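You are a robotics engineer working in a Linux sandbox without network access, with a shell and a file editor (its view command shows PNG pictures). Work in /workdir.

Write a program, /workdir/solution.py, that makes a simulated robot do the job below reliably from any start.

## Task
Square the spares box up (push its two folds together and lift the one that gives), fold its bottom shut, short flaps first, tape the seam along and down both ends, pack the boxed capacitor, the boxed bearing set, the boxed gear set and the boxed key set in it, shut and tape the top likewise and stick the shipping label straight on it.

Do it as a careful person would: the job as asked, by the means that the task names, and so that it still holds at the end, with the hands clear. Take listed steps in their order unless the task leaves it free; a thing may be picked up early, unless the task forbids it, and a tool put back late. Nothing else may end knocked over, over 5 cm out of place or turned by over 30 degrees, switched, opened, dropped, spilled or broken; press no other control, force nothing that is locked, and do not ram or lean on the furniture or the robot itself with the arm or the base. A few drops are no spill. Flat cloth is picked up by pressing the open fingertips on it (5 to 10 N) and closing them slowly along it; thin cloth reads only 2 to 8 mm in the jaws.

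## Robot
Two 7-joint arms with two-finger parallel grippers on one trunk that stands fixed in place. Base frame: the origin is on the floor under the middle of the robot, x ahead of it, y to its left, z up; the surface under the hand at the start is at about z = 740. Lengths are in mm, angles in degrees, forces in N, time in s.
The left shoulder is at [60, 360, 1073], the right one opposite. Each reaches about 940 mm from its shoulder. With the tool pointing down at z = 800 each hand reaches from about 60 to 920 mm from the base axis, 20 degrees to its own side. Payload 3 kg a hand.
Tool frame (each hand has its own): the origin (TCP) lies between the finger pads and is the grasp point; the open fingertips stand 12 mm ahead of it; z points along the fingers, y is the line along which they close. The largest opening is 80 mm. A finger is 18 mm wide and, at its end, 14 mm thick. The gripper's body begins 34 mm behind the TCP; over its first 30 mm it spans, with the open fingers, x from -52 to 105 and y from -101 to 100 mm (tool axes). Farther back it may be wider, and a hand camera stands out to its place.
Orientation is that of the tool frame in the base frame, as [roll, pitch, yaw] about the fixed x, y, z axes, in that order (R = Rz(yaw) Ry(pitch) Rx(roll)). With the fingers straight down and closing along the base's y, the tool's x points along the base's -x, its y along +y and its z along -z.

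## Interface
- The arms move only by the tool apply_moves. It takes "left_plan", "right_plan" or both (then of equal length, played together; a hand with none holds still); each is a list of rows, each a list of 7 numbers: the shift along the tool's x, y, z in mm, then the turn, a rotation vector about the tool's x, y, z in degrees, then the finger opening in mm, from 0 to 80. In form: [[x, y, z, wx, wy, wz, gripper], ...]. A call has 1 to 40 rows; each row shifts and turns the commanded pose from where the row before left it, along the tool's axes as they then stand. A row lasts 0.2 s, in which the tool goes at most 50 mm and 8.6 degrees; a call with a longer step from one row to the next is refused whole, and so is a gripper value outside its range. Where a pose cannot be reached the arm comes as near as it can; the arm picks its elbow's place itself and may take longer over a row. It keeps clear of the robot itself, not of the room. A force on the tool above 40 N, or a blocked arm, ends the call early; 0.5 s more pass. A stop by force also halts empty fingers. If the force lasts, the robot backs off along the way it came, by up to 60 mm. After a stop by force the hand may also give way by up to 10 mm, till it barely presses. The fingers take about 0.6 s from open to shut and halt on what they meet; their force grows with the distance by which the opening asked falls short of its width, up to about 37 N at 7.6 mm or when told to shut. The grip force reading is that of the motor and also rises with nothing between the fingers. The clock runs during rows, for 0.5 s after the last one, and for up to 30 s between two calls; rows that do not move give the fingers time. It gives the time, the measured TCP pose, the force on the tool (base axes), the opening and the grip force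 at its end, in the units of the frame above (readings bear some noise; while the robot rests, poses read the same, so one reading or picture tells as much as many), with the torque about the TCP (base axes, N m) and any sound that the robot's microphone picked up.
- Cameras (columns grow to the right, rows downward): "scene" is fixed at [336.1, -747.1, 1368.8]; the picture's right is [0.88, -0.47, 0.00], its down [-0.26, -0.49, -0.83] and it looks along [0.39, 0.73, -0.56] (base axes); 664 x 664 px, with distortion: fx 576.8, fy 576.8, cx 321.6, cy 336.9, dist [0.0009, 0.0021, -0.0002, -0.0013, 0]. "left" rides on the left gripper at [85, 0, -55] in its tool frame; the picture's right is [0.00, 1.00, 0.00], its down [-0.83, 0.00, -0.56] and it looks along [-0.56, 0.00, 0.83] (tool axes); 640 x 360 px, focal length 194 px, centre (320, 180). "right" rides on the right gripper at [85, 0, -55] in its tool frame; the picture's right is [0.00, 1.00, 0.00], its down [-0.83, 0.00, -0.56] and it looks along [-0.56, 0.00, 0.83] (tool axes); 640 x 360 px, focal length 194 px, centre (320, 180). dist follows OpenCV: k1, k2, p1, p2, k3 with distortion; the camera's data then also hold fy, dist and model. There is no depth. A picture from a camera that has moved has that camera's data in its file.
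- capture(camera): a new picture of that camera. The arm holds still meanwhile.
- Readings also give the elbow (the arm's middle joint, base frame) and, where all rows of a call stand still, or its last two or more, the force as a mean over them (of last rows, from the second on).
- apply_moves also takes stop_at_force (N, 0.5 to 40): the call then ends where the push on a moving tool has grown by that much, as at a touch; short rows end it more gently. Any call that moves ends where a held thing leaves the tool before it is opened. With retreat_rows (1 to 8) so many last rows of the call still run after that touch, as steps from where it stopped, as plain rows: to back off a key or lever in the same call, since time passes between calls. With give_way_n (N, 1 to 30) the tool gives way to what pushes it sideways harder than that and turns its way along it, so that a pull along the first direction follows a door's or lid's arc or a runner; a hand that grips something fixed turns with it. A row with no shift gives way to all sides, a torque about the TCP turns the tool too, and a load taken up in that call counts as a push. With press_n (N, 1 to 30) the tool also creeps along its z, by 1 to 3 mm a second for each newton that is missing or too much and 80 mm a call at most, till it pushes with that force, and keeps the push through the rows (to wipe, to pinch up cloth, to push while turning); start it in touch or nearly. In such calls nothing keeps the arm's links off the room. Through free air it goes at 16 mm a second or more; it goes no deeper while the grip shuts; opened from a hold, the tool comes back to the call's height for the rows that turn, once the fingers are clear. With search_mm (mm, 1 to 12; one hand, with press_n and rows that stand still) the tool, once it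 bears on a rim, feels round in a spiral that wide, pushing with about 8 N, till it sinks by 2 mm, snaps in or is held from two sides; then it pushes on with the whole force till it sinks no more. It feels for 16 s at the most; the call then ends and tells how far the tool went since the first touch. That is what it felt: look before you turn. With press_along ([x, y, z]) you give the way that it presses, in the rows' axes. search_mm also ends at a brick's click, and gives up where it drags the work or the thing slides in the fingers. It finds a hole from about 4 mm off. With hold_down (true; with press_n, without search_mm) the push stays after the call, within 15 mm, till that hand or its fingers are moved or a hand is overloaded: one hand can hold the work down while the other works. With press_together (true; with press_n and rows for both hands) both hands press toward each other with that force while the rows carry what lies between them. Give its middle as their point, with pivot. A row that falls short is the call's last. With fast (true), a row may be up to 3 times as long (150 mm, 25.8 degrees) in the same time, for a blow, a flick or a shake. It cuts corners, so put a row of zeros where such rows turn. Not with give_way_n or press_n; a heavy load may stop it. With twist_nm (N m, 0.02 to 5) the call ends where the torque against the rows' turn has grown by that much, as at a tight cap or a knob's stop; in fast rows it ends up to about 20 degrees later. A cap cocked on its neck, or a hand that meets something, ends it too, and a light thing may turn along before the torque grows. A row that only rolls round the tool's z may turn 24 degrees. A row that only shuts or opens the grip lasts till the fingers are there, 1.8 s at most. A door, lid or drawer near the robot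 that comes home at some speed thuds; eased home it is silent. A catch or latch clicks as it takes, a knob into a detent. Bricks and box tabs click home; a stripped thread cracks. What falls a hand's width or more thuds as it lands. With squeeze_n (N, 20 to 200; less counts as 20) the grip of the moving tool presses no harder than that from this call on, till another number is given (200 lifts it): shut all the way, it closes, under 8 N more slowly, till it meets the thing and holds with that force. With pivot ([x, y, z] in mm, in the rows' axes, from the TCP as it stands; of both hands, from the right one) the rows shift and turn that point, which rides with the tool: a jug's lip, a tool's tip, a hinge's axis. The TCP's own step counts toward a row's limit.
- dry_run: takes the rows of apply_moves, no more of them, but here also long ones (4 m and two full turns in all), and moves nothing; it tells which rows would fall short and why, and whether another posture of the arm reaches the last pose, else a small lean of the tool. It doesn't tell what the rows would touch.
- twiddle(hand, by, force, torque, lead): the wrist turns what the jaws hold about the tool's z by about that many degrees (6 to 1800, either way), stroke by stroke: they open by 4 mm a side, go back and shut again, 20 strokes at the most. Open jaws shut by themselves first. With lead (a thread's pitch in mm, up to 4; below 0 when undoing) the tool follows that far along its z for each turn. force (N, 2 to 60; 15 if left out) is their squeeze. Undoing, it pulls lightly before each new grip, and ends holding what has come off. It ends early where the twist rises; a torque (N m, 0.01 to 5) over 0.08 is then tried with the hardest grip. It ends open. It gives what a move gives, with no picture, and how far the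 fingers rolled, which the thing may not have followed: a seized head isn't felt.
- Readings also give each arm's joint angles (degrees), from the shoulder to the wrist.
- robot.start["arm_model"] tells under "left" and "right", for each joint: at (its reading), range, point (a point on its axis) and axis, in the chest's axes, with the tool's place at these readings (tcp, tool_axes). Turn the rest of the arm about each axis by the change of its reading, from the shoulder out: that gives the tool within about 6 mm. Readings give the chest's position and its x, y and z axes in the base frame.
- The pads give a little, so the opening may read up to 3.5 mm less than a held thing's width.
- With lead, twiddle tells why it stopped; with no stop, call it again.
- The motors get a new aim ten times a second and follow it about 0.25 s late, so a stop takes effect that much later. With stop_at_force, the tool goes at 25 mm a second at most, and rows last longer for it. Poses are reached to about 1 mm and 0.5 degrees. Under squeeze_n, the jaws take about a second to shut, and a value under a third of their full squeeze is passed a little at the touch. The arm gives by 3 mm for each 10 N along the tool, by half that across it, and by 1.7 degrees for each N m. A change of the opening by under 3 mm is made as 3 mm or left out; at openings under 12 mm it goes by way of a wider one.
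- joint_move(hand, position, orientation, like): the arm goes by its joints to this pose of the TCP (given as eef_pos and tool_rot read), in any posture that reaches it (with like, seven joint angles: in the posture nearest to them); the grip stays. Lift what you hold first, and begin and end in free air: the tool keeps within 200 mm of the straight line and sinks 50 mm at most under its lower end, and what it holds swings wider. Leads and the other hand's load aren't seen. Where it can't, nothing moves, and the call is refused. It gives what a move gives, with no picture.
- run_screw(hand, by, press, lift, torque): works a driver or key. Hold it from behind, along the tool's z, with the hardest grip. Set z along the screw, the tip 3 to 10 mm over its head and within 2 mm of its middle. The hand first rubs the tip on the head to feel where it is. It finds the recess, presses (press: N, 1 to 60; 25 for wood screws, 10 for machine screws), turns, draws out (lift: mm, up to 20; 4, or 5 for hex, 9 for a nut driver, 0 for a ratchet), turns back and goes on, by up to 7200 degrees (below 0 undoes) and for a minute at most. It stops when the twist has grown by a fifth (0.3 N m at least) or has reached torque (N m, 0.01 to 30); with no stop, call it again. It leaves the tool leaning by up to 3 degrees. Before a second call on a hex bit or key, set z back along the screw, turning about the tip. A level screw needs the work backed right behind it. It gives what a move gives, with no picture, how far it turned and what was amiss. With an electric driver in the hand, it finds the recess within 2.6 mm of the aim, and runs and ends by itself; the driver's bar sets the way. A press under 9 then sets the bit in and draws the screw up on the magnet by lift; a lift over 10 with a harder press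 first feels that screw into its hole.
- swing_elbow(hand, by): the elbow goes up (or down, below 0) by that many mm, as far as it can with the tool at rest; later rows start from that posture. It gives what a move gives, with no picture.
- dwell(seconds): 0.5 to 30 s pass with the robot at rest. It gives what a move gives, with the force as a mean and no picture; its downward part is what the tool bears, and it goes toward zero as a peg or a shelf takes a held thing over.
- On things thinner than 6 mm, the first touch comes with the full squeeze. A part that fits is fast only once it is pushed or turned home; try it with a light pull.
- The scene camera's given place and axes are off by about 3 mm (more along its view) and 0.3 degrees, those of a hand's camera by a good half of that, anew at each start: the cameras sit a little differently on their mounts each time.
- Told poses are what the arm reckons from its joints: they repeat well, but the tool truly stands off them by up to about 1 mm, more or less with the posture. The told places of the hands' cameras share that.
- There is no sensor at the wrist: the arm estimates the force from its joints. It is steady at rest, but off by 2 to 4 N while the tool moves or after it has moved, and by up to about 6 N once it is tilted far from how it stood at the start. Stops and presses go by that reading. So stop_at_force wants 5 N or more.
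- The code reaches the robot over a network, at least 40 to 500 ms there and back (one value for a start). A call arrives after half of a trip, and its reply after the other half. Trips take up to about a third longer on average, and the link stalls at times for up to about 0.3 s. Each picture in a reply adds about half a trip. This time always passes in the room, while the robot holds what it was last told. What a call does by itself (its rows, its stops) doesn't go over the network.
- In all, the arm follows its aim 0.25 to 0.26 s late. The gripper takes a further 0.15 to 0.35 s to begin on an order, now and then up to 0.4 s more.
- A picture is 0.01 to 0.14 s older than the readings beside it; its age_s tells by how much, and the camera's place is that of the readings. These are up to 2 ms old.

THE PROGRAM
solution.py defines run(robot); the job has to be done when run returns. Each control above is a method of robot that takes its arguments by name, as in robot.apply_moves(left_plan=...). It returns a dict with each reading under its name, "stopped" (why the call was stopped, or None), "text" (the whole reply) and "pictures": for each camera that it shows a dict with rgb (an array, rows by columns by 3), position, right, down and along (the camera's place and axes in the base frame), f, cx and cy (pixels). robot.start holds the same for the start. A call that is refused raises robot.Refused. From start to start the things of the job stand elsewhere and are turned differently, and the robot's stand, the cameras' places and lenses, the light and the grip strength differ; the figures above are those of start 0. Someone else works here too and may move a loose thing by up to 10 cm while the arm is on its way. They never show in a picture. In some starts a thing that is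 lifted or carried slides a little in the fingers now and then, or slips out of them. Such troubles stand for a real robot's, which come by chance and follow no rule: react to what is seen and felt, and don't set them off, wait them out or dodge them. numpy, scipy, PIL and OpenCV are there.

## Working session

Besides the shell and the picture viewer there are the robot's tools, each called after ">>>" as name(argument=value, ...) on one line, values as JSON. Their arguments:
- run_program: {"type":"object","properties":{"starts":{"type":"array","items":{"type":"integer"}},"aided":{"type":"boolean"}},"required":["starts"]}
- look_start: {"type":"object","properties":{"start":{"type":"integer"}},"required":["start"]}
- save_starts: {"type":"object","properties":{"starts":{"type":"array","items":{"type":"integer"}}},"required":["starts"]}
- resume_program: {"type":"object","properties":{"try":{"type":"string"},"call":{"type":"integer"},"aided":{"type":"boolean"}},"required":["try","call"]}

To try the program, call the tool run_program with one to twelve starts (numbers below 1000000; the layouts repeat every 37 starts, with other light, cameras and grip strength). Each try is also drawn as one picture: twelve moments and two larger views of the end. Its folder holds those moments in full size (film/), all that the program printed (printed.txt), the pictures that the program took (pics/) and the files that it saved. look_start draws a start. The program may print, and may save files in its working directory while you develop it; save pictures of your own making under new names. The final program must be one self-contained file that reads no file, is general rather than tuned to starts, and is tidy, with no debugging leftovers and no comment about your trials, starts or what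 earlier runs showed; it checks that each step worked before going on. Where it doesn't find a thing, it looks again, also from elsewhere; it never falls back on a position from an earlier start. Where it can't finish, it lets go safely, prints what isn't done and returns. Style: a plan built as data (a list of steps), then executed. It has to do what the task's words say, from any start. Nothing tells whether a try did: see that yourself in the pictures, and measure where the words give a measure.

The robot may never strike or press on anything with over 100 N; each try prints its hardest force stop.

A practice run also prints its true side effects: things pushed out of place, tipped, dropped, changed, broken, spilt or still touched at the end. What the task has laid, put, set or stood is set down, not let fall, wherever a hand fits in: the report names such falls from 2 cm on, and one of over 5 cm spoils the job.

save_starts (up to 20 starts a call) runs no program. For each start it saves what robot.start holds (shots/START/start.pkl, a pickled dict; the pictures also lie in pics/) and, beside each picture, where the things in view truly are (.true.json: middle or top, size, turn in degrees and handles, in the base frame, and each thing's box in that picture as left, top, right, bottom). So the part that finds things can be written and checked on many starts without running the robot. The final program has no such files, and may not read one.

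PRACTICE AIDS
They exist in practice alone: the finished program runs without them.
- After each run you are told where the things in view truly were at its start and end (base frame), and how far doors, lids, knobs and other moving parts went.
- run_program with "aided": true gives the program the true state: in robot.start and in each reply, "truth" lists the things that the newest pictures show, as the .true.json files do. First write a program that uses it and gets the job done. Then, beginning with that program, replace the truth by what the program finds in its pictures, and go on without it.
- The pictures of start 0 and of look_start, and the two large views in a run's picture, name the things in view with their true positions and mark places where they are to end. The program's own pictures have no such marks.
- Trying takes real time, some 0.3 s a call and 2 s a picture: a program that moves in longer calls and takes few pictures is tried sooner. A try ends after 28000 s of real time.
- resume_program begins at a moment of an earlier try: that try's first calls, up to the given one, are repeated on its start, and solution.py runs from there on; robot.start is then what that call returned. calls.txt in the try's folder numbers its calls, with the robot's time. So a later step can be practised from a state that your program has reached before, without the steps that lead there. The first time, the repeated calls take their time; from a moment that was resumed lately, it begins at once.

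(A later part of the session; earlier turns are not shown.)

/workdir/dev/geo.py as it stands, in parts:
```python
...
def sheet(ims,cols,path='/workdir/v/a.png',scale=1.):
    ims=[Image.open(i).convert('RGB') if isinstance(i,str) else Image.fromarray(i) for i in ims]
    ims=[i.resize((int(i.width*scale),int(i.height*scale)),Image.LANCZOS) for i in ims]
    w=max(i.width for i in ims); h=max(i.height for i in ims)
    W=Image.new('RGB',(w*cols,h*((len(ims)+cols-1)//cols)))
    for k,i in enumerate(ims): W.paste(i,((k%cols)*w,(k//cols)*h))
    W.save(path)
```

View /workdir/v/b.png

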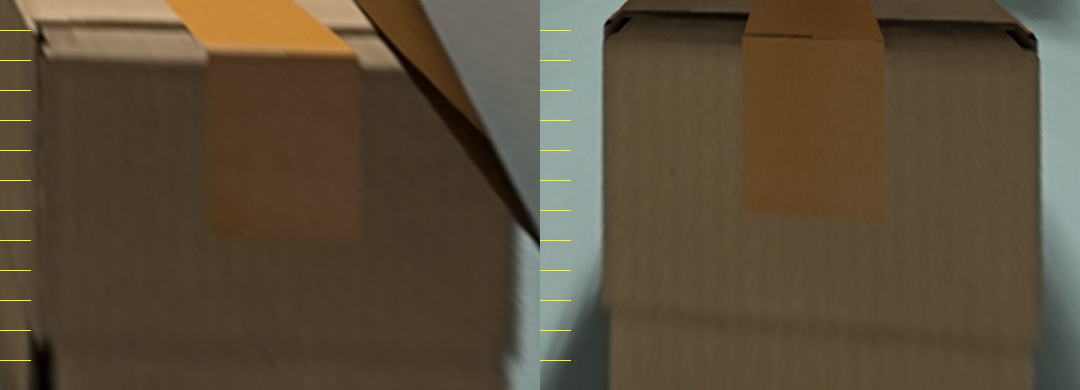

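>>> resume_program(try="031_start4", call=191, aided=true)

```text
start 4: the program ran to its end; ended at 373 s after 22 calls; force stops 4, the hardest at 64 N; side effects: none; picture: runs/032_start4/film.png
truly, at the start (base frame, mm): spares box middle [537.0, 22.0, 742.0], turned -87.0 degrees; boxed capacitor middle [654.0, 286.0, 767.0], turned 37.0 degrees; spares box inside top [492.0, 19.0, 818.0], turned -87.0 degrees; boxed bearing set middle [736.0, 347.0, 766.0], turned 42.0 degrees; boxed gear set middle [589.0, 368.0, 769.0], turned 32.0 degrees; boxed key set middle [665.0, 437.0, 765.0], turned 48.0 degrees; shipping label middle [817.0, -300.0, 815.0], turned -72.0 degrees; spares box back bottom flap middle [456.0, -133.0, 751.0], turned to 0.0 degrees (shut 90.0, open 0.0); spares box back wall middle [545.0, -128.0, 751.0], turned to 178.0 degrees (shut 90.0, open 0.0); spares box front bottom flap middle [448.0, 17.0, 742.0], turned to 0.0 degrees (shut 90.0, open 0.0); spares box left bottom flap middle [450.0, 52.0, 748.0], turned to 0.0 degrees (shut 90.0, open 0.0); spares box left wall middle [535.0, 57.0, 748.0], turned to 2.0 degrees (shut 90.0, open 0.0); spares box right bottom flap middle [462.0, -168.0, 744.0], turned to -0.0 degrees (shut 90.0, open 0.0); spares box right wall middle [547.0, -163.0, 744.0], turned to 2.0 degrees (shut 90.0, open 0.0); spares box back top flap middle [633.0, -123.0, 751.0], turned to 0.0 degrees (shut 90.0, open 0.0); spares box front top flap middle [626.0, 26.0, 742.0], turned to 0.0 degrees (shut 90.0, open 0.0)
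truly, at the end (base frame, mm): spares box middle [705.0, -96.0, 866.0], turned 30.0 degrees; spares box inside top [666.0, -30.0, 911.0], turned 30.0 degrees; boxed gear set middle [589.0, 368.0, 769.0], turned 32.0 degrees; shipping label middle [817.0, -300.0, 815.0], turned -72.0 degrees; spares box left wall middle [570.0, -86.0, 866.0], turned to 89.7 degrees (shut 90.0, open 0.0); spares box back wall middle [628.0, 37.0, 866.0], turned to 90.3 degrees (shut 90.0, open 0.0); spares box left bottom flap middle [603.0, -67.0, 913.0], turned to 90.0 degrees (shut 90.0, open 0.0); spares box left top flap middle [569.0, -87.0, 782.0], turned to -1.2 degrees (shut 90.0, open 0.0); spares box back bottom flap middle [647.0, 4.0, 917.0], turned to 90.3 degrees (shut 90.0, open 0.0); spares box back top flap middle [628.0, 36.0, 778.0], turned to 1.1 degrees (shut 90.0, open 0.0); spares box front bottom flap middle [686.0, -63.0, 917.0], turned to 90.3 degrees (shut 90.0, open 0.0); spares box front top flap middle [705.0, -96.0, 778.0], turned to -0.4 degrees (shut 90.0, open 0.0); spares box right top flap middle [763.0, 27.0, 782.0], turned to 0.2 degrees (shut 90.0, open 0.0); label feeder middle [842.0, -292.0, 777.0], turned -72.0 degrees; picking board middle [658.0, 360.0, 746.0], turned 40.0 degrees; red tape gun middle [661.0, -475.0, 769.0], turned 0.0 degrees
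truly, parts that move: spares box back bottom flap turns from 90 (shut) to 0 (open) degrees: 0 at the start, 0 to 90.3 on the way, 90.3 at the end; spares box back wall turns from 90 (shut) to 0 (open) degrees: 178 at the start, 90.3 to 178 on the way, 90.3 at the end; spares box front bottom flap turns from 90 (shut) to 0 (open) degrees: 0 at the start, 0 to 90.3 on the way, 90.3 at the end; spares box left bottom flap turns from 90 (shut) to 0 (open) degrees: 0 at the start, 0 to 90 on the way, 90 at the end; spares box left wall turns from 90 (shut) to 0 (open) degrees: 2 at the start, 2 to 89.7 on the way, 89.7 at the end; spares box right bottom flap turns from 90 (shut) to 0 (open) degrees: -0 at the start, -0 to 90 on the way, 90 at the end; spares box right wall turns from 90 (shut) to 0 (open) degrees: 2 at the start, 2 to 89.7 on the way, 89.7 at the end; spares box back top flap turns from 90 (shut) to 0 (open) degrees: 0 at the start, 0 to 2 on the way, 1.1 at the end
-1.2, None, -0.9, 2.0] [613.0, -142.0, 866.0] 19.0 90
[-10.6, 22.6, 30.7, 127.8, 79.3, 46.7, -140.2] [17.7, 14.6, -12.3, 132.0, 78.4, 67.2, 41.3]
  OFF left [-1.7 23.5 17. ] 113.4 [-50.5, 57.5, 74.4, 134.1, 41.4, 11.5, -134.5]
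  OFF right [ -4.5 -20.9  48.8] 115.8 [17.2, 13.2, -11.2, 134.0, 84.0, 66.8, 27.5]
  >> stopped in row 4 (right hand): the force on the tool passed its limit at 64 N (the readings are from after the stop); the commanded pose is now the measured one
120 t 365.2 l [550.9  64.1 902.1] F[ 1.2  1.9 -1.3] w80.1 r [ 545.  -156.1  933.9] F[-5.8  2.1  5.1] w80.1
    wall 89.7 89.7 bot LRFB [90.0, 90.0, 90.3, 90.3] top [-1.2, None, -0.6, 1.4] [617.0, -140.0, 866.0] 19.0 90
[-50.5, 57.5, 74.4, 134.1, 41.4, 11.5, -134.5] [17.2, 13.2, -11.2, 134.0, 84.0, 66.8, 27.5]
  OFF left [ 1.6 -1.3 62.7] 64.8 [-56.9, 98.7, 74.2, 121.8, -18.0, 35.7, -208.8]
  OFF right [ 4.4 -2.  58.5] 60.9 [10.8, 33.6, -8.6, 119.0, 81.1, 91.2, -93.2]
  >> left hand out of reach, approached as far as the arm can: row 15 (row 15: joint 2, 7 at its end (1 is at the shoulder); short by 3.0 mm and 4.0 degrees)
180 t 369.4 l [551.5  39.8 889.2] F[ 2.1 -0.8 -1. ] w80.1 r [ 551.2 -137.6  885. ] F[-3.5  0.7 -1.2] w80.1
    wall 89.7 89.7 bot LRFB [90.0, 90.0, 90.3, 90.3] top [-1.2, None, -0.4, 1.1] [701.0, -99.0, 866.0] 30.0 90
[-56.9, 98.7, 74.2, 121.8, -18.0, 35.7, -208.8] [10.8, 33.6, -8.6, 119.0, 81.1, 91.2, -93.2]
  OFF left [ 0.8 -1.3 68.4] 59.9 [-56.9, 98.7, 74.3, 121.9, -22.9, 35.8, -208.8]
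  OFF right [ 4.2 -1.7 58.2] 53.3 [11.8, 32.9, -8.8, 119.9, 81.0, 87.6, -100.1]
  >> left hand out of reach, approached as far as the arm can: row 3 (row 3: joint 2, 7 at its end (1 is at the shoulder); short by 5.0 mm and 3.0 degrees)
down t 371.2 l [550.7  39.8 885.9] F[ 1.6  0.2 -1.1] w80.1 r [ 551.  -137.3  875.7] F[-3.6  1.5 -1.8] w80.1
    wall 89.7 89.7 bot LRFB [90.0, 90.0, 90.3, 90.3] top [-1.2, None, -0.4, 1.1] [704.0, -97.0, 866.0] 30.0 90
  OFF left [  -0.8  -63.3 -133.8] 56.1 [-57.2, 98.8, 74.2, 122.3, -27.1, 35.7, -208.7]
  OFF right [   4.4   59.7 -147.8] 46.5 [12.5, 32.4, -9.1, 120.4, 80.0, 84.9, -106.0]
  >> left hand out of reach, approached as far as the arm can: row 1 (row 1: joint 2, 7 at its end (1 is at the shoulder); short by 6.0 mm and 4.0 degrees)
free t 372.5 l [550.2  41.8 882.7] F[ 0.6  0.3 -1.2] w80.1 r [ 550.1 -139.9  868.7] F[-2.8  1.9 -0.2] w80.1
    wall 89.7 89.7 bot LRFB [90.0, 90.0, 90.3, 90.3] top [-1.2, None, -0.4, 1.1] [705.0, -96.0, 866.0] 30.0 90
```

```bash
cd /workdir; ls; head -60 runs/032_start4/printed.txt
```

```text
dev
pics
runs
shots
solution.py
start0
v
down t 350.3 l [ 500.2  200.7 1048.4] F[ 1.2 -0.7 -0.4] w59.8 r [ 624.5 -492.2  766.7] F[-0.3 -0.7 -3.5] w22.0
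{'name': 'red tape gun', 'centre': [661.0, -475.0, 769.0], 'size': [307.0, 125.0, 58.0], 'yaw': 0.0, 'tilt': 0, 'foot_top_z': [740.0, 798.0], 'handles': [[568.0, -493.0, 769.0]]}
  OFF left [ 1.8 19.1 66.4] 0.3 [-12.4, 18.7, 30.3, 129.2, 77.5, 49.7, -137.8]
  OFF right [  1.8 -18.5  71.9] 0.7 [18.0, 12.7, -13.4, 133.5, 78.3, 65.0, 39.0]
  >> stopped in row 18 (right hand): the force on the tool passed its limit at 40 N (the readings are from after the stop); the commanded pose is now the measured one
at t 358.1 l [552.1  84.2 922.4] F[ 1.8  1.1 -3. ] w80.1 r [ 548.2 -178.1  927.9] F[-1.1  2.   1.2] w80.1
    wall 89.7 89.7 bot LRFB [90.0, 90.0, 90.3, 90.3] top [-1.2, None, -0.0, 1.7] [613.0, -144.0, 866.0] 18.0 90
[-12.4, 18.7, 30.3, 129.2, 77.5, 49.7, -137.8] [18.0, 12.7, -13.4, 133.5, 78.3, 65.0, 39.0]
  OFF left [ 1.5 32.9 54.5] 0.2 [-11.3, 21.2, 30.6, 128.3, 78.7, 47.8, -139.3]
  OFF right [ -0.5 -32.4  70.3] 3.3 [17.9, 14.1, -12.7, 132.4, 78.2, 66.4, 41.1]
  >> stopped in row 7 (right hand): the force on the tool passed its limit at 48 N (the readings are from after the stop); the commanded pose is now the measured one
clamp t 360.5 l [551.4  74.  910.5] F[ 1.2  0.1 -1.1] w80.1 r [ 546.3 -168.   926.3] F[-2.7  1.9  5.2] w80.1
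    wall 89.7 89.7 bot LRFB [90.0, 90.0, 90.3, 90.3] top [-1.2, None, -0.4, 1.6] [613.0, -143.0, 866.0] 18.0 90
  OFF left [ 3.  27.6 -3.5] 61.7 [-10.6, 22.6, 30.7, 127.8, 79.3, 46.7, -140.2]
  OFF right [  1.9 -29.1  20.8] 64.8 [17.7, 14.6, -12.3, 132.0, 78.4, 67.2, 41.3]
  >> stopped in row 3 (right hand): the force on the tool passed its limit at 49 N (the readings are from after the stop); the commanded pose is now the measured one
60 t 362.1 l [550.2  68.3 901.3] F[ 1.6 -0.2 -0.8] w80.1 r [ 546.  -164.2  925.6] F[-3.4  0.3  5.1] w80.1
    wall 89.7 89.7 bot LRFB [90.0, 90.0, 90.3, 90.3] top [-1.2, None, -0.9, 2.0] [613.0, -142.0, 866.0] 19.0 90
[-10.6, 22.6, 30.7, 127.8, 79.3, 46.7, -140.2] [17.7, 14.6, -12.3, 132.0, 78.4, 67.2, 41.3]
  OFF left [-1.7 23.5 17. ] 113.4 [-50.5, 57.5, 74.4, 134.1, 41.4, 11.5, -134.5]
  OFF right [ -4.5 -20.9  48.8] 115.8 [17.2, 13.2, -11.2, 134.0, 84.0, 66.8, 27.5]
  >> stopped in row 4 (right hand): the force on the tool passed its limit at 64 N (the readings are from after the stop); the commanded pose is now the measured one
120 t 365.2 l [550.9  64.1 902.1] F[ 1.2  1.9 -1.3] w80.1 r [ 545.  -156.1  933.9] F[-5.8  2.1  5.1] w80.1
    wall 89.7 89.7 bot LRFB [90.0, 90.0, 90.3, 90.3] top [-1.2, None, -0.6, 1.4] [617.0, -140.0, 866.0] 19.0 90
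[-50.5, 57.5, 74.4, 134.1, 41.4, 11.5, -134.5] [17.2, 13.2, -11.2, 134.0, 84.0, 66.8, 27.5]
  OFF left [ 1.6 -1.3 62.7] 64.8 [-56.9, 98.7, 74.2, 121.8, -18.0, 35.7, -208.8]
  OFF right [ 4.4 -2.  58.5] 60.9 [10.8, 33.6, -8.6, 119.0, 81.1, 91.2, -93.2]
  >> left hand out of reach, approached as far as the arm can: row 15 (row 15: joint 2, 7 at its end (1 is at the shoulder); short by 3.0 mm and 4.0 degrees)
180 t 369.4 l [551.5  39.8 889.2] F[ 2.1 -0.8 -1. ] w80.1 r [ 551.2 -137.6  885. ] F[-3.5  0.7 -1.2] w80.1
    wall 89.7 89.7 bot LRFB [90.0, 90.0, 90.3, 90.3] top [-1.2, None, -0.4, 1.1] [701.0, -99.0, 866.0] 30.0 90
[-56.9, 98.7, 74.2, 121.8, -18.0, 35.7, -208.8] [10.8, 33.6, -8.6, 119.0, 81.1, 91.2, -93.2]
  OFF left [ 0.8 -1.3 68.4] 59.9 [-56.9, 98.7, 74.3, 121.9, -22.9, 35.8, -208.8]
  OFF right [ 4.2 -1.7 58.2] 53.3 [11.8, 32.9, -8.8, 119.9, 81.0, 87.6, -100.1]
  >> left hand out of reach, approached as far as the arm can: row 3 (row 3: joint 2, 7 at its end (1 is at the shoulder); short by 5.0 mm and 3.0 degrees)
down t 371.2 l [550.7  39.8 885.9] F[ 1.6  0.2 -1.1] w80.1 r [ 551.  -137.3  875.7] F[-3.6  1.5 -1.8] w80.1
    wall 89.7 89.7 bot LRFB [90.0, 90.0, 90.3, 90.3] top [-1.2, None, -0.4, 1.1] [704.0, -97.0, 866.0] 30.0 90
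  OFF left [  -0.8  -63.3 -133.8] 56.1 [-57.2, 98.8, 74.2, 122.3, -27.1, 35.7, -208.7]
  OFF right [   4.4   59.7 -147.8] 46.5 [12.5, 32.4, -9.1, 120.4, 80.0, 84.9, -106.0]
  >> left hand out of reach, approached as far as the arm can: row 1 (row 1: joint 2, 7 at its end (1 is at the shoulder); short by 6.0 mm and 4.0 degrees)
free t 372.5 l [550.2  41.8 882.7] F[ 0.6  0.3 -1.2] w80.1 r [ 550.1 -139.9  868.7] F[-2.8  1.9 -0.2] w80.1
    wall 89.7 89.7 bot LRFB [90.0, 90.0, 90.3, 90.3] top [-1.2, None, -0.4, 1.1] [705.0, -96.0, 866.0] 30.0 90
```

```bash
cd /workdir; cat dev/lib.py dev/geo.py dev/kin.py; cat runs/032_start4/solution.py
```

```text
import numpy as np, os, sys, time, pickle
from scipy.spatial.transform import Rotation as Rot
X,Y,Z=np.eye(3)
def A(*a): return np.array(a,float)
def unit(v): v=np.array(v,float); return v/np.linalg.norm(v)
def rot(axis,deg): return Rot.from_rotvec(unit(axis)*deg,degrees=True).as_matrix()
def tool(z,x):
    z=unit(z); x=unit(np.array(x,float)-z*(np.array(x,float)@z))
    return np.column_stack([x,np.cross(z,x),z])
CT=Rot.from_matrix(np.array([[0,1,0],[-.8275,0,-.5615],[-.5615,0,.8275]]).T).as_matrix()
def campose(target,along,dist,right):
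    along=unit(along); right=unit(np.array(right,float)-along*(np.array(right,float)@along))
    R=np.column_stack([right,np.cross(along,right),along])@CT.T
    return np.array(target,float)-along*dist-R@A(85,0,-55),R
np.set_printoptions(precision=1,suppress=True,linewidth=200)
class Bot:
    def __init__(s,robot):
        s.robot=robot; s.r=robot.start; s.T={}
        s.g={h:min(80.,max(0.,float(s.r[h+'_width']))) if h+'_width' in s.r else 80. for h in('left','right')}
        s.upd(robot.start)
        if 'left_eef_pos' not in s.r: s.upd(robot.dwell(seconds=.5))
        s.cmd={h:s.pose(h) for h in s.g}
        for h in s.g:
            s.g[h]=float(np.clip(s.r[h+'_width'],0,80)) if s.r[h+'_gripper_force']<5 else 0.
    def upd(s,r):
        if 'left_eef_pos' in r: s.r=r
        for t in r.get('truth',[]): s.T[t['name'].replace('spares box ','')]=t
        return r
    def pose(s,h): return np.array(s.r[h+'_eef_pos'],float), Rot.from_euler('xyz',s.r[h+'_tool_rot'],degrees=True).as_matrix()
    def f(s,h): return np.array(s.r[h+'_ft_force'],float)
    def plan(s,paths,step=45,turn=8):
        """paths: {hand:[(p,R,g),...]} equal lengths"""
        cur={h:s.cmd[h] for h in paths}; out={h:[] for h in paths}
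        for k in range(len(next(iter(paths.values())))):
            n=1
            for h in paths:
                p,R=cur[h]; p2,R2=paths[h][k][:2]
                n=max(n,int(np.ceil(max(np.linalg.norm(p2-p)/step,Rot.from_matrix(R.T@R2).magnitude()*180/np.pi/turn))))
            for h in paths:
                p,R=cur[h]; w=paths[h][k]; p2,R2=w[:2]
                if len(w)>2 and w[2] is not None: s.g[h]=float(w[2])
                rv=Rot.from_matrix(R.T@R2).as_rotvec(degrees=True)
                for i in range(n):
                    out[h].append([*map(float,R.T@(p2-p)/n),*map(float,rv/n),s.g[h]]); R=R@Rot.from_rotvec(rv/n,degrees=True).as_matrix()
                cur[h]=(p2,R2)
        return out
    def move(s,paths,step=45,turn=8,hold=0,**kw):
        out=s.plan(paths,step,turn)
        for h in out: out[h]+=[[0,0,0,0,0,0,s.g[h]]]*hold
        n=len(next(iter(out.values())))
        for i in range(0,n,40):
            r=s.upd(s.robot.apply_moves(**{h+'_plan':out[h][i:i+40] for h in out},**kw))
            if r['stopped']: break
        for h in paths: s.cmd[h]=(np.array(paths[h][-1][0],float),paths[h][-1][1])
        if r['stopped'] or 'out of reach' in r['text'] or any(k in kw for k in('press_n','give_way_n')):
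            for h in paths: s.cmd[h]=s.pose(h)
        for h in paths:
            p,R=s.pose(h); p2,R2=paths[h][-1][:2]
            e=np.linalg.norm(p-p2); a=Rot.from_matrix(R.T@R2).magnitude()*180/np.pi
            if (e>15 or a>4) and not kw: print('  OFF',h,p-p2,round(a,1),s.r[h+'_joint angles'])
        s.extra(r)
        return r
    def extra(s,r):
        for l in r['text'].split('\n'):
            if not l.startswith(('time','left_','right_','chest','left joints','right joints','hardest','stops so far')): print('  >>',l[:250])
    def go(s,h,p,R=None,g=None,**kw):
        return s.move({h:[(np.array(p,float),s.cmd[h][1] if R is None else R,g)]},**kw)
    def grip(s,h,g,**kw):
        s.g[h]=float(g); r=s.upd(s.robot.apply_moves(**{h+'_plan':[[0,0,0,0,0,0,float(g)]]*2},**kw)); s.extra(r); return r
    def jm(s,h,p,R,like=None):
        kw={} if like is None else {'like':like}
        r=s.upd(s.robot.joint_move(hand=h,position=list(map(float,p)),orientation=list(map(float,Rot.from_matrix(R).as_euler('xyz',degrees=True))),**kw)); s.extra(r); s.cmd[h]=s.pose(h); return r
    def cap(s,c): return s.upd(s.robot.capture(camera=c))['pictures'][c]
    def st(s,tag=''):
        print(tag,'t',s.r['time'],*[f"{h[0]} {s.pose(h)[0]} F{s.f(h)} w{s.r[h+'_width']}" for h in('left','right')])
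    def ang(s):
        g=lambda n: s.T.get(n,{}).get('now')
        print('    wall',g('left wall'),g('right wall'),'bot LRFB',[g(f'{w} bottom flap') for w in('left','right','front','back')],'top',[g(f'{w} top flap') for w in('left','right','front','back')], s.T.get('spares box',{}).get('centre'), s.T.get('spares box',{}).get('yaw'), s.T.get('spares box',{}).get('tilt'))
def boxframe(b,up=1):
    """centre (at mid height) and u, for a standing box; from truth. up=1 bottom up"""
    t=b.T['spares box']; a=np.radians(t['yaw']); u=A(np.cos(a),np.sin(a),0)
    c=A(*t['centre']); v=np.cross(Z,u)
    return c+v*up*76.75,u,v
import numpy as np, json, cv2
from PIL import Image
np.set_printoptions(precision=1,suppress=True,linewidth=200)
def load(path):
    c=json.load(open(path.replace('.png','.json')))
    for k in('position','right','down','along'): c[k]=np.array(c[k],float)
    c['rgb']=np.array(Image.open(path).convert('RGB')); return c
def ray(c,u,v): return c['along']+c['right']*(u-c['cx'])/c['f']+c['down']*(v-c['cy'])/c.get('fy',c['f'])
def onz(c,u,v,z): d=ray(c,u,v); return c['position']+d*(z-c['position'][2])/d[2]
def proj(c,P):
    d=np.array(P,float)-c['position']; w=d@c['along']
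    return np.stack([c['cx']+c['f']*(d@c['right'])/w,c['cy']+c.get('fy',c['f'])*(d@c['down'])/w],-1)
def tri(obs):
    M=np.zeros((3,3));b=np.zeros(3)
    for c,u,v in obs:
        d=ray(c,u,v); d/=np.linalg.norm(d); Q=np.eye(3)-np.outer(d,d); M+=Q; b+=Q@c['position']
    return np.linalg.solve(M,b)
def ortho(c,o,e1,e2,w,h,s=1.):
    """view of plane o+e1*a+e2*b, a in[0,w], b in[0,h], s px/mm"""
    a,b=np.meshgrid(np.arange(int(w*s))/s,np.arange(int(h*s))/s)
    P=np.array(o,float)+a[...,None]*np.array(e1,float)+b[...,None]*np.array(e2,float)
    uv=proj(c,P).astype(np.float32)
    return cv2.remap(c['rgb'],uv[...,0],uv[...,1],cv2.INTER_CUBIC)
def sheet(ims,cols,path='/workdir/v/a.png',scale=1.):
    ims=[Image.open(i).convert('RGB') if isinstance(i,str) else Image.fromarray(i) for i in ims]
    ims=[i.resize((int(i.width*scale),int(i.height*scale)),Image.LANCZOS) for i in ims]
    w=max(i.width for i in ims); h=max(i.height for i in ims)
    W=Image.new('RGB',(w*cols,h*((len(ims)+cols-1)//cols)))
    for k,i in enumerate(ims): W.paste(i,((k%cols)*w,(k//cols)*h))
    W.save(path)
import numpy as np, pickle
from scipy.spatial.transform import Rotation as Rot
S=pickle.load(open('/workdir/shots/0/start.pkl','rb')); M=S['arm_model']; CH=np.array([0,0,1073.])
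def rod(a,t):
    K=np.array([[0,-a[2],a[1]],[a[2],0,-a[0]],[-a[1],a[0],0]]); return np.eye(3)+np.sin(t)*K+(1-np.cos(t))*K@K
class Arm:
    def __init__(s,h):
        m=M[h]; s.q0=np.array(m['at']); s.lim=np.array(m['range']); s.P=np.array(m['point'])+CH; s.a=np.array(m['axis']); s.a/=np.linalg.norm(s.a,axis=1)[:,None]
        s.tcp=np.array(m['tcp'])+CH; s.R0=Rot.from_matrix(np.array(m['tool_axes']).T).as_matrix()
    def fk(s,q):
        R=np.eye(3); t=np.zeros(3); P=[];Ax=[]
        for i in range(7):
            P.append(R@s.P[i]+t); Ax.append(R@s.a[i]); Ri=rod(s.a[i],np.radians(q[i]-s.q0[i]))
            t=R@(s.P[i]-Ri@s.P[i])+t; R=R@Ri
        return R@s.tcp+t,R@s.R0,np.array(P),np.array(Ax)
    def ik(s,p,R,q,it=60,null=.3):
        q=np.array(q,float); mid=s.lim.mean(1); half=(s.lim[:,1]-s.lim[:,0])/2
        for k in range(it):
            pc,Rc,P,Ax=s.fk(q)
            e=np.r_[(p-pc)/300,Rot.from_matrix(R@Rc.T).as_rotvec()]
            J=np.vstack([np.cross(Ax,pc-P).T/300,Ax.T])
            Ji=J.T@np.linalg.inv(J@J.T+1e-4*np.eye(6))
            x=(q-mid)/half; g=-(x**7)*null*(k<it-8)
            dq=Ji@e+(np.eye(7)-Ji@J)@g
            dq*=min(1,.3/(np.abs(dq).max()+1e-9))
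            q=np.clip(q+np.degrees(dq),s.lim[:,0],s.lim[:,1])
            if np.abs(dq).max()<2e-4: break
        pc,Rc,_,_=s.fk(q)
        return q,np.linalg.norm(p-pc)+Rot.from_matrix(R@Rc.T).magnitude()*300
    def margin(s,q): return np.minimum(q-s.lim[:,0],s.lim[:,1]-q).min()
    def follow(s,poses,q=None,it=12):
        q=s.q0 if q is None else q; out=[]
        for p,R in poses:
            p0,R0,_,_=s.fk(q); rv=Rot.from_matrix(R0.T@R).as_rotvec()
            n=int(max(np.linalg.norm(p-p0)/40,np.linalg.norm(rv)/.14))+1; worst=0; mg=999
            for i in range(1,n+1):
                q,e=s.ik(p0+(p-p0)*i/n,R0@Rot.from_rotvec(rv*i/n).as_matrix(),q,it); worst=max(worst,e); mg=min(mg,s.margin(q))
            out.append((q.copy(),worst,mg))
        return out
ARM={h:Arm(h) for h in('left','right')}
import sys; sys.path.insert(0,'/workdir/dev')
from lib import *
def run(robot):
    b=Bot(robot)
    def rep(tag,c='left'): b.st(tag); b.cap(c); b.ang()
    b.cap('left'); c,u,v=boxframe(b)
    p=A(661-36,-474-18,767)
    b.move({'right':[(A(480,-300,1080),tool(Y,Z-X)),(A(600,-420,1000),tool(Y,-X)),(p+Z*100,tool(-Z,-X))],'left':[(A(500,200,1050),tool(-Z,Y))]*3},turn=6)
    b.go('right',p+Z*15,step=20); b.go('right',p,step=3,hold=2); b.st('down'); b.grip('right',50); b.go('right',p+Z*150); b.cap('right'); print(b.T['red tape gun'])
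    zc=110
    def hand(h,th,gap,lift=0):
        s=1 if h=='left' else -1; T=np.radians(th); Q=rot(-v,th)
        H=113.5*abs(np.sin(T))+max(zc*np.cos(T),-(180.5-zc)*np.cos(T))+lift
        x0=Q@(-Z*s); z0=-v*s; lam=np.radians(30*np.cos(T)*s)
        zz=z0*np.cos(lam)+x0*np.sin(lam)
        return A(c[0],c[1],740+H)+v*s*(78.5+7*abs(np.sin(lam))+gap)-zz*12,tool(zz,x0),80
    S=('left','right')
    b.move({h:[hand(h,0,60,150),hand(h,0,20)] for h in S}); rep('at'); print(b.r['left_joint angles'],b.r['right_joint angles'])
    b.move({h:[hand(h,0,-4)] for h in S},step=4,hold=2); rep('clamp')
    for a0 in (0,60,120):
        b.move({h:[hand(h,th,-4,10) for th in range(a0,a0+61,6)] for h in S},step=15); rep(a0+60); print(b.r['left_joint angles'],b.r['right_joint angles'])
    b.move({h:[hand(h,180,-4,1)] for h in S},step=3,hold=2); rep('down')
    b.move({h:[hand(h,180,20,1),hand(h,180,60,200)] for h in S},step=25); rep('free'); b.cap('scene')
```

View /workdir/runs/032_start4/film.png

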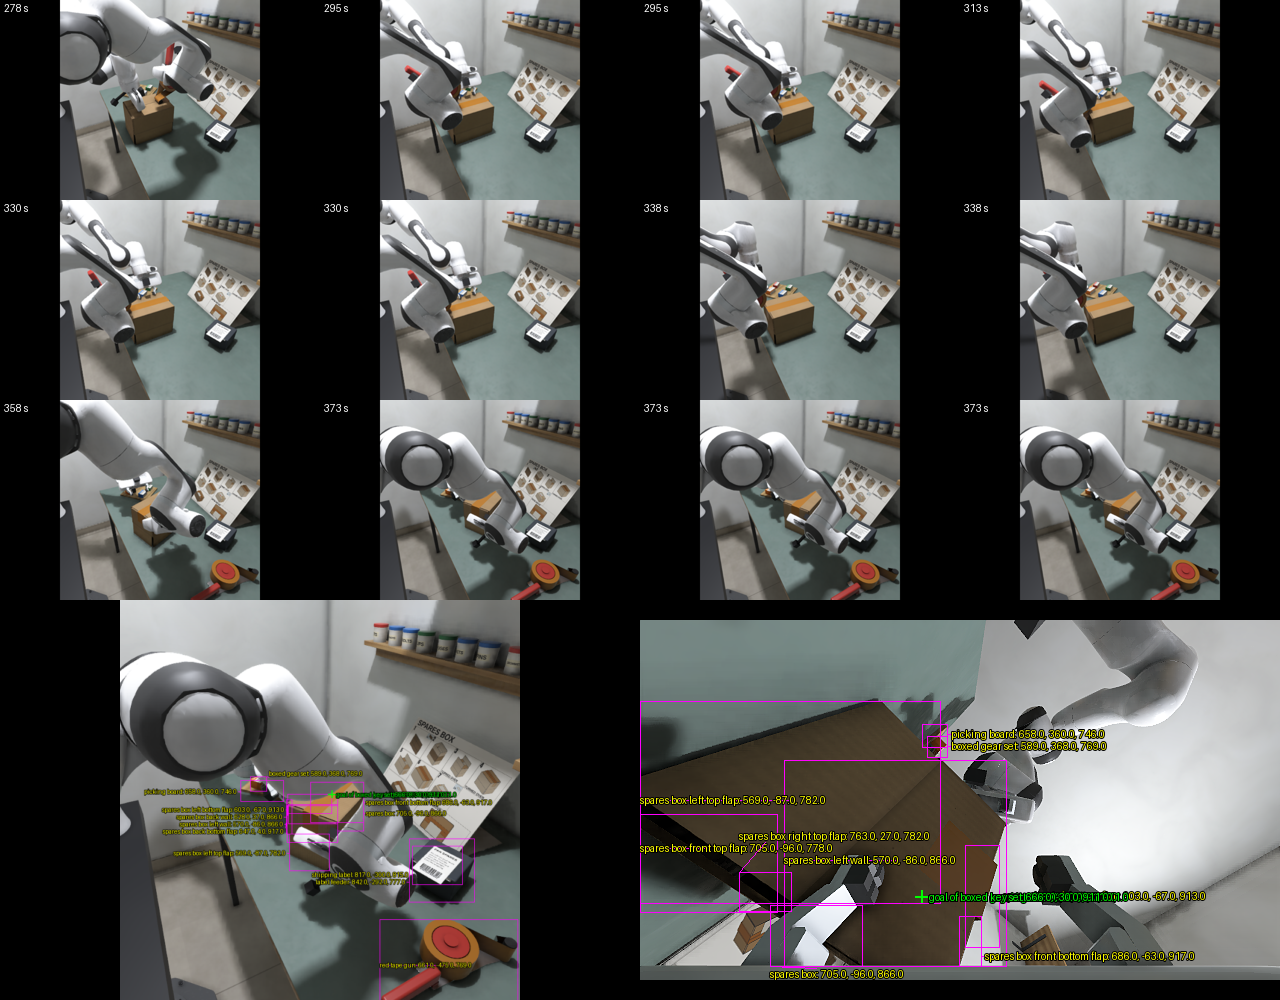

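```bash
cd /workdir; ls runs/032_start4/ runs/032_start4/pics runs/032_start4/film; tail -25 runs/032_start4/calls.txt
```

```text
runs/032_start4/:
calls.txt
film
film.png
pics
printed.txt
solution.py

runs/032_start4/film:
00_278s.png
01_295s.png
02_295s.png
03_313s.png
04_330s.png
05_330s.png
06_338s.png
07_338s.png
08_358s.png
09_373s.png
10_373s.png
11_373s.png

runs/032_start4/pics:
238_scene.json
238_scene.png
239_left.json
239_left.png
245_right.json
245_right.png
248_left.json
248_left.png
250_left.json
250_left.png
252_left.json
252_left.png
254_left.json
254_left.png
256_left.json
256_left.png
258_left.json
258_left.png
260_left.json
260_left.png
261_scene.json
261_scene.png
189 336.9 s apply_moves
190 337.2 s capture
191 337.6 s capture
192 337.9 s capture
193 346.4 s apply_moves
194 348.2 s apply_moves
195 350.3 s apply_moves
196 351.9 s apply_moves
197 353.5 s apply_moves
198 353.7 s capture
199 358.1 s apply_moves
200 358.4 s capture
201 360.5 s apply_moves
202 360.7 s capture
203 362.1 s apply_moves
204 362.3 s capture
205 365.2 s apply_moves
206 365.5 s capture
207 369.4 s apply_moves
208 369.7 s capture
209 371.2 s apply_moves
210 371.4 s capture
211 372.5 s apply_moves
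212 372.8 s capture
213 373.2 s capture
```

```bash
cd /workdir; tail -12 runs/031_start4/printed.txt; cat runs/031_start4/solution.py; python3 -c "
import sys; sys.path.insert(0,'dev')
from geo import *
d='runs/032_start4/'
sheet([d+'pics/239_left.png',d+'pics/245_right.png',d+'pics/248_left.png',d+'film/07_338s.png',d+'film/08_358s.png'],3,scale=.7)"
```

```text
  >> heard: rip
down [-123.4    3.3   12.4] F [-7.1  2.2 -6.2] [-3.7 -0.1 25.2] w 22.4 [545.0, -125.0, 866.0] 90 [90.3, 90.3] []
down [-123.3    3.7   -8.5] F [-5.6  1.8 -5.9] [-3.7 -0.2 25.3] w 22.4 [545.0, -125.0, 866.0] 90 [90.3, 90.3] []
  >> heard: snap
50 [-124.4    3.4   -6.8] F [-12.4   1.4  -2. ] [-2.4 -0.5 24.6] w 22.4 [545.0, -125.0, 866.0] 90 [90.3, 90.3] []
55 [-126.7    4.5   -5.2] F [-17.6   1.8   2.2] [ 0.5  0.  24. ] w 22.8 [547.0, -124.0, 866.0] 90 [90.3, 90.3] []
60 [-129.     5.9   -3.5] F [-18.1   2.3   5.8] [ 0.9 -0.3 23.6] w 23.1 [547.0, -124.0, 866.0] 90 [90.3, 90.3] []
65 [-130.4    6.2   -2.2] F [-16.2   2.6   9.1] [ 1.3 -0.8 23.4] w 24.1 [547.0, -125.0, 866.0] 90 [90.3, 90.3] []
70 [-132.     6.6   -0.1] F [-17.5   3.1  15.8] [ 1.7 -0.9 23.4] w 24.5 [547.0, -125.0, 866.0] 90 [90.3, 90.3] []
80 [-132.7    8.1    5.7] F [-16.3   1.9  30.4] [ 2.1 -0.3 23.2] w 25.9 [547.0, -124.0, 866.0] 90 [90.3, 90.3] []
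away [-167.9    4.2   -6.3] F [-2.2  2.1 -6.9] [-0.2 -0.5 24.6] w 22.0 [547.0, -125.0, 866.0] 90 [90.3, 90.3] []
away [-188.5    4.6   23.6] F [-2.8  0.7 -5.9] [-0.1 -0.4 24.7] w 22.0 [547.0, -125.0, 866.0] 90 [90.3, 90.3] []
import sys; sys.path.insert(0,'/workdir/dev')
from lib import *
def run(robot):
    b=Bot(robot)
    def rep(tag,cam='left'):
        b.cap(cam); p,R=b.pose('right'); t=b.T['spares box']
        print(tag,p+R@A(-178,34*SG,0)-c,'F',b.f('right'),b.f('left'),'w',b.r['right_width'],t['centre'],t['tilt'],[b.T[w+' bottom flap']['now'] for w in('front','back')],[n for n in b.T if 'tape' in n and 'gun' not in n])
    b.cap('left')
    c,u,v=boxframe(b); GA=-36
    def gun(x,z,phi):
        a=u*np.cos(np.radians(phi))-Z*np.sin(np.radians(phi)); bb=np.cross(-v,a)
        return c+u*x+Z*z-a*(142-GA)+bb*34,tool(v,-a)
    def hold(x,z,y=0,d=-1): return c+u*x+v*y+Z*(66+z),tool(-Z,u*d if d else v),60
    SG=-1
    def side(z,x=20,y=57):
        zz=-v*np.sin(.58)-Z*np.cos(.58); return c+u*x+v*y+Z*(54+z)-zz*12,tool(zz,v),70
    b.move({'left':[hold(-60,30),hold(-60,40,120),side(40,0,100),side(15)]},step=25); b.move({'left':[side(0)]},step=4,hold=2); rep('side')
    b.move({'right':[gun(x,65,np.interp(x,[-95,60],[40,95])) for x in np.linspace(50,-100,16)]},step=10,hold=2); rep('run')
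    b.move({'right':[gun(-113-16*np.sin(t),52+15*np.cos(t),40) for t in np.linspace(0,np.pi/2,6)]+[gun(-128,42,40)]},step=3,hold=2); rep('edge')
    b.go('right',*gun(-121,40,40),step=4,hold=2); rep('in')
    b.go('right',*gun(-121,20,40),step=4,hold=2); rep('down')
    b.go('right',*gun(-121,0,40),step=4,hold=2); rep('down')
    for ph in(50,55,60,65,70,80):
        bl=-11*np.cos(np.radians(ph))+25*np.sin(np.radians(ph))
        b.go('right',*gun(-108.5-max(12.5,bl),0,ph),step=4,turn=2,hold=2); rep(ph)
    b.go('right',*gun(-170,0,70),step=5,hold=2); rep('away')
    b.go('right',*gun(-190,30,70),step=5,hold=2); rep('away')
    b.move({'left':[side(40),hold(-130,80,150)]}); b.cap('left')
    b.cap('scene')
```

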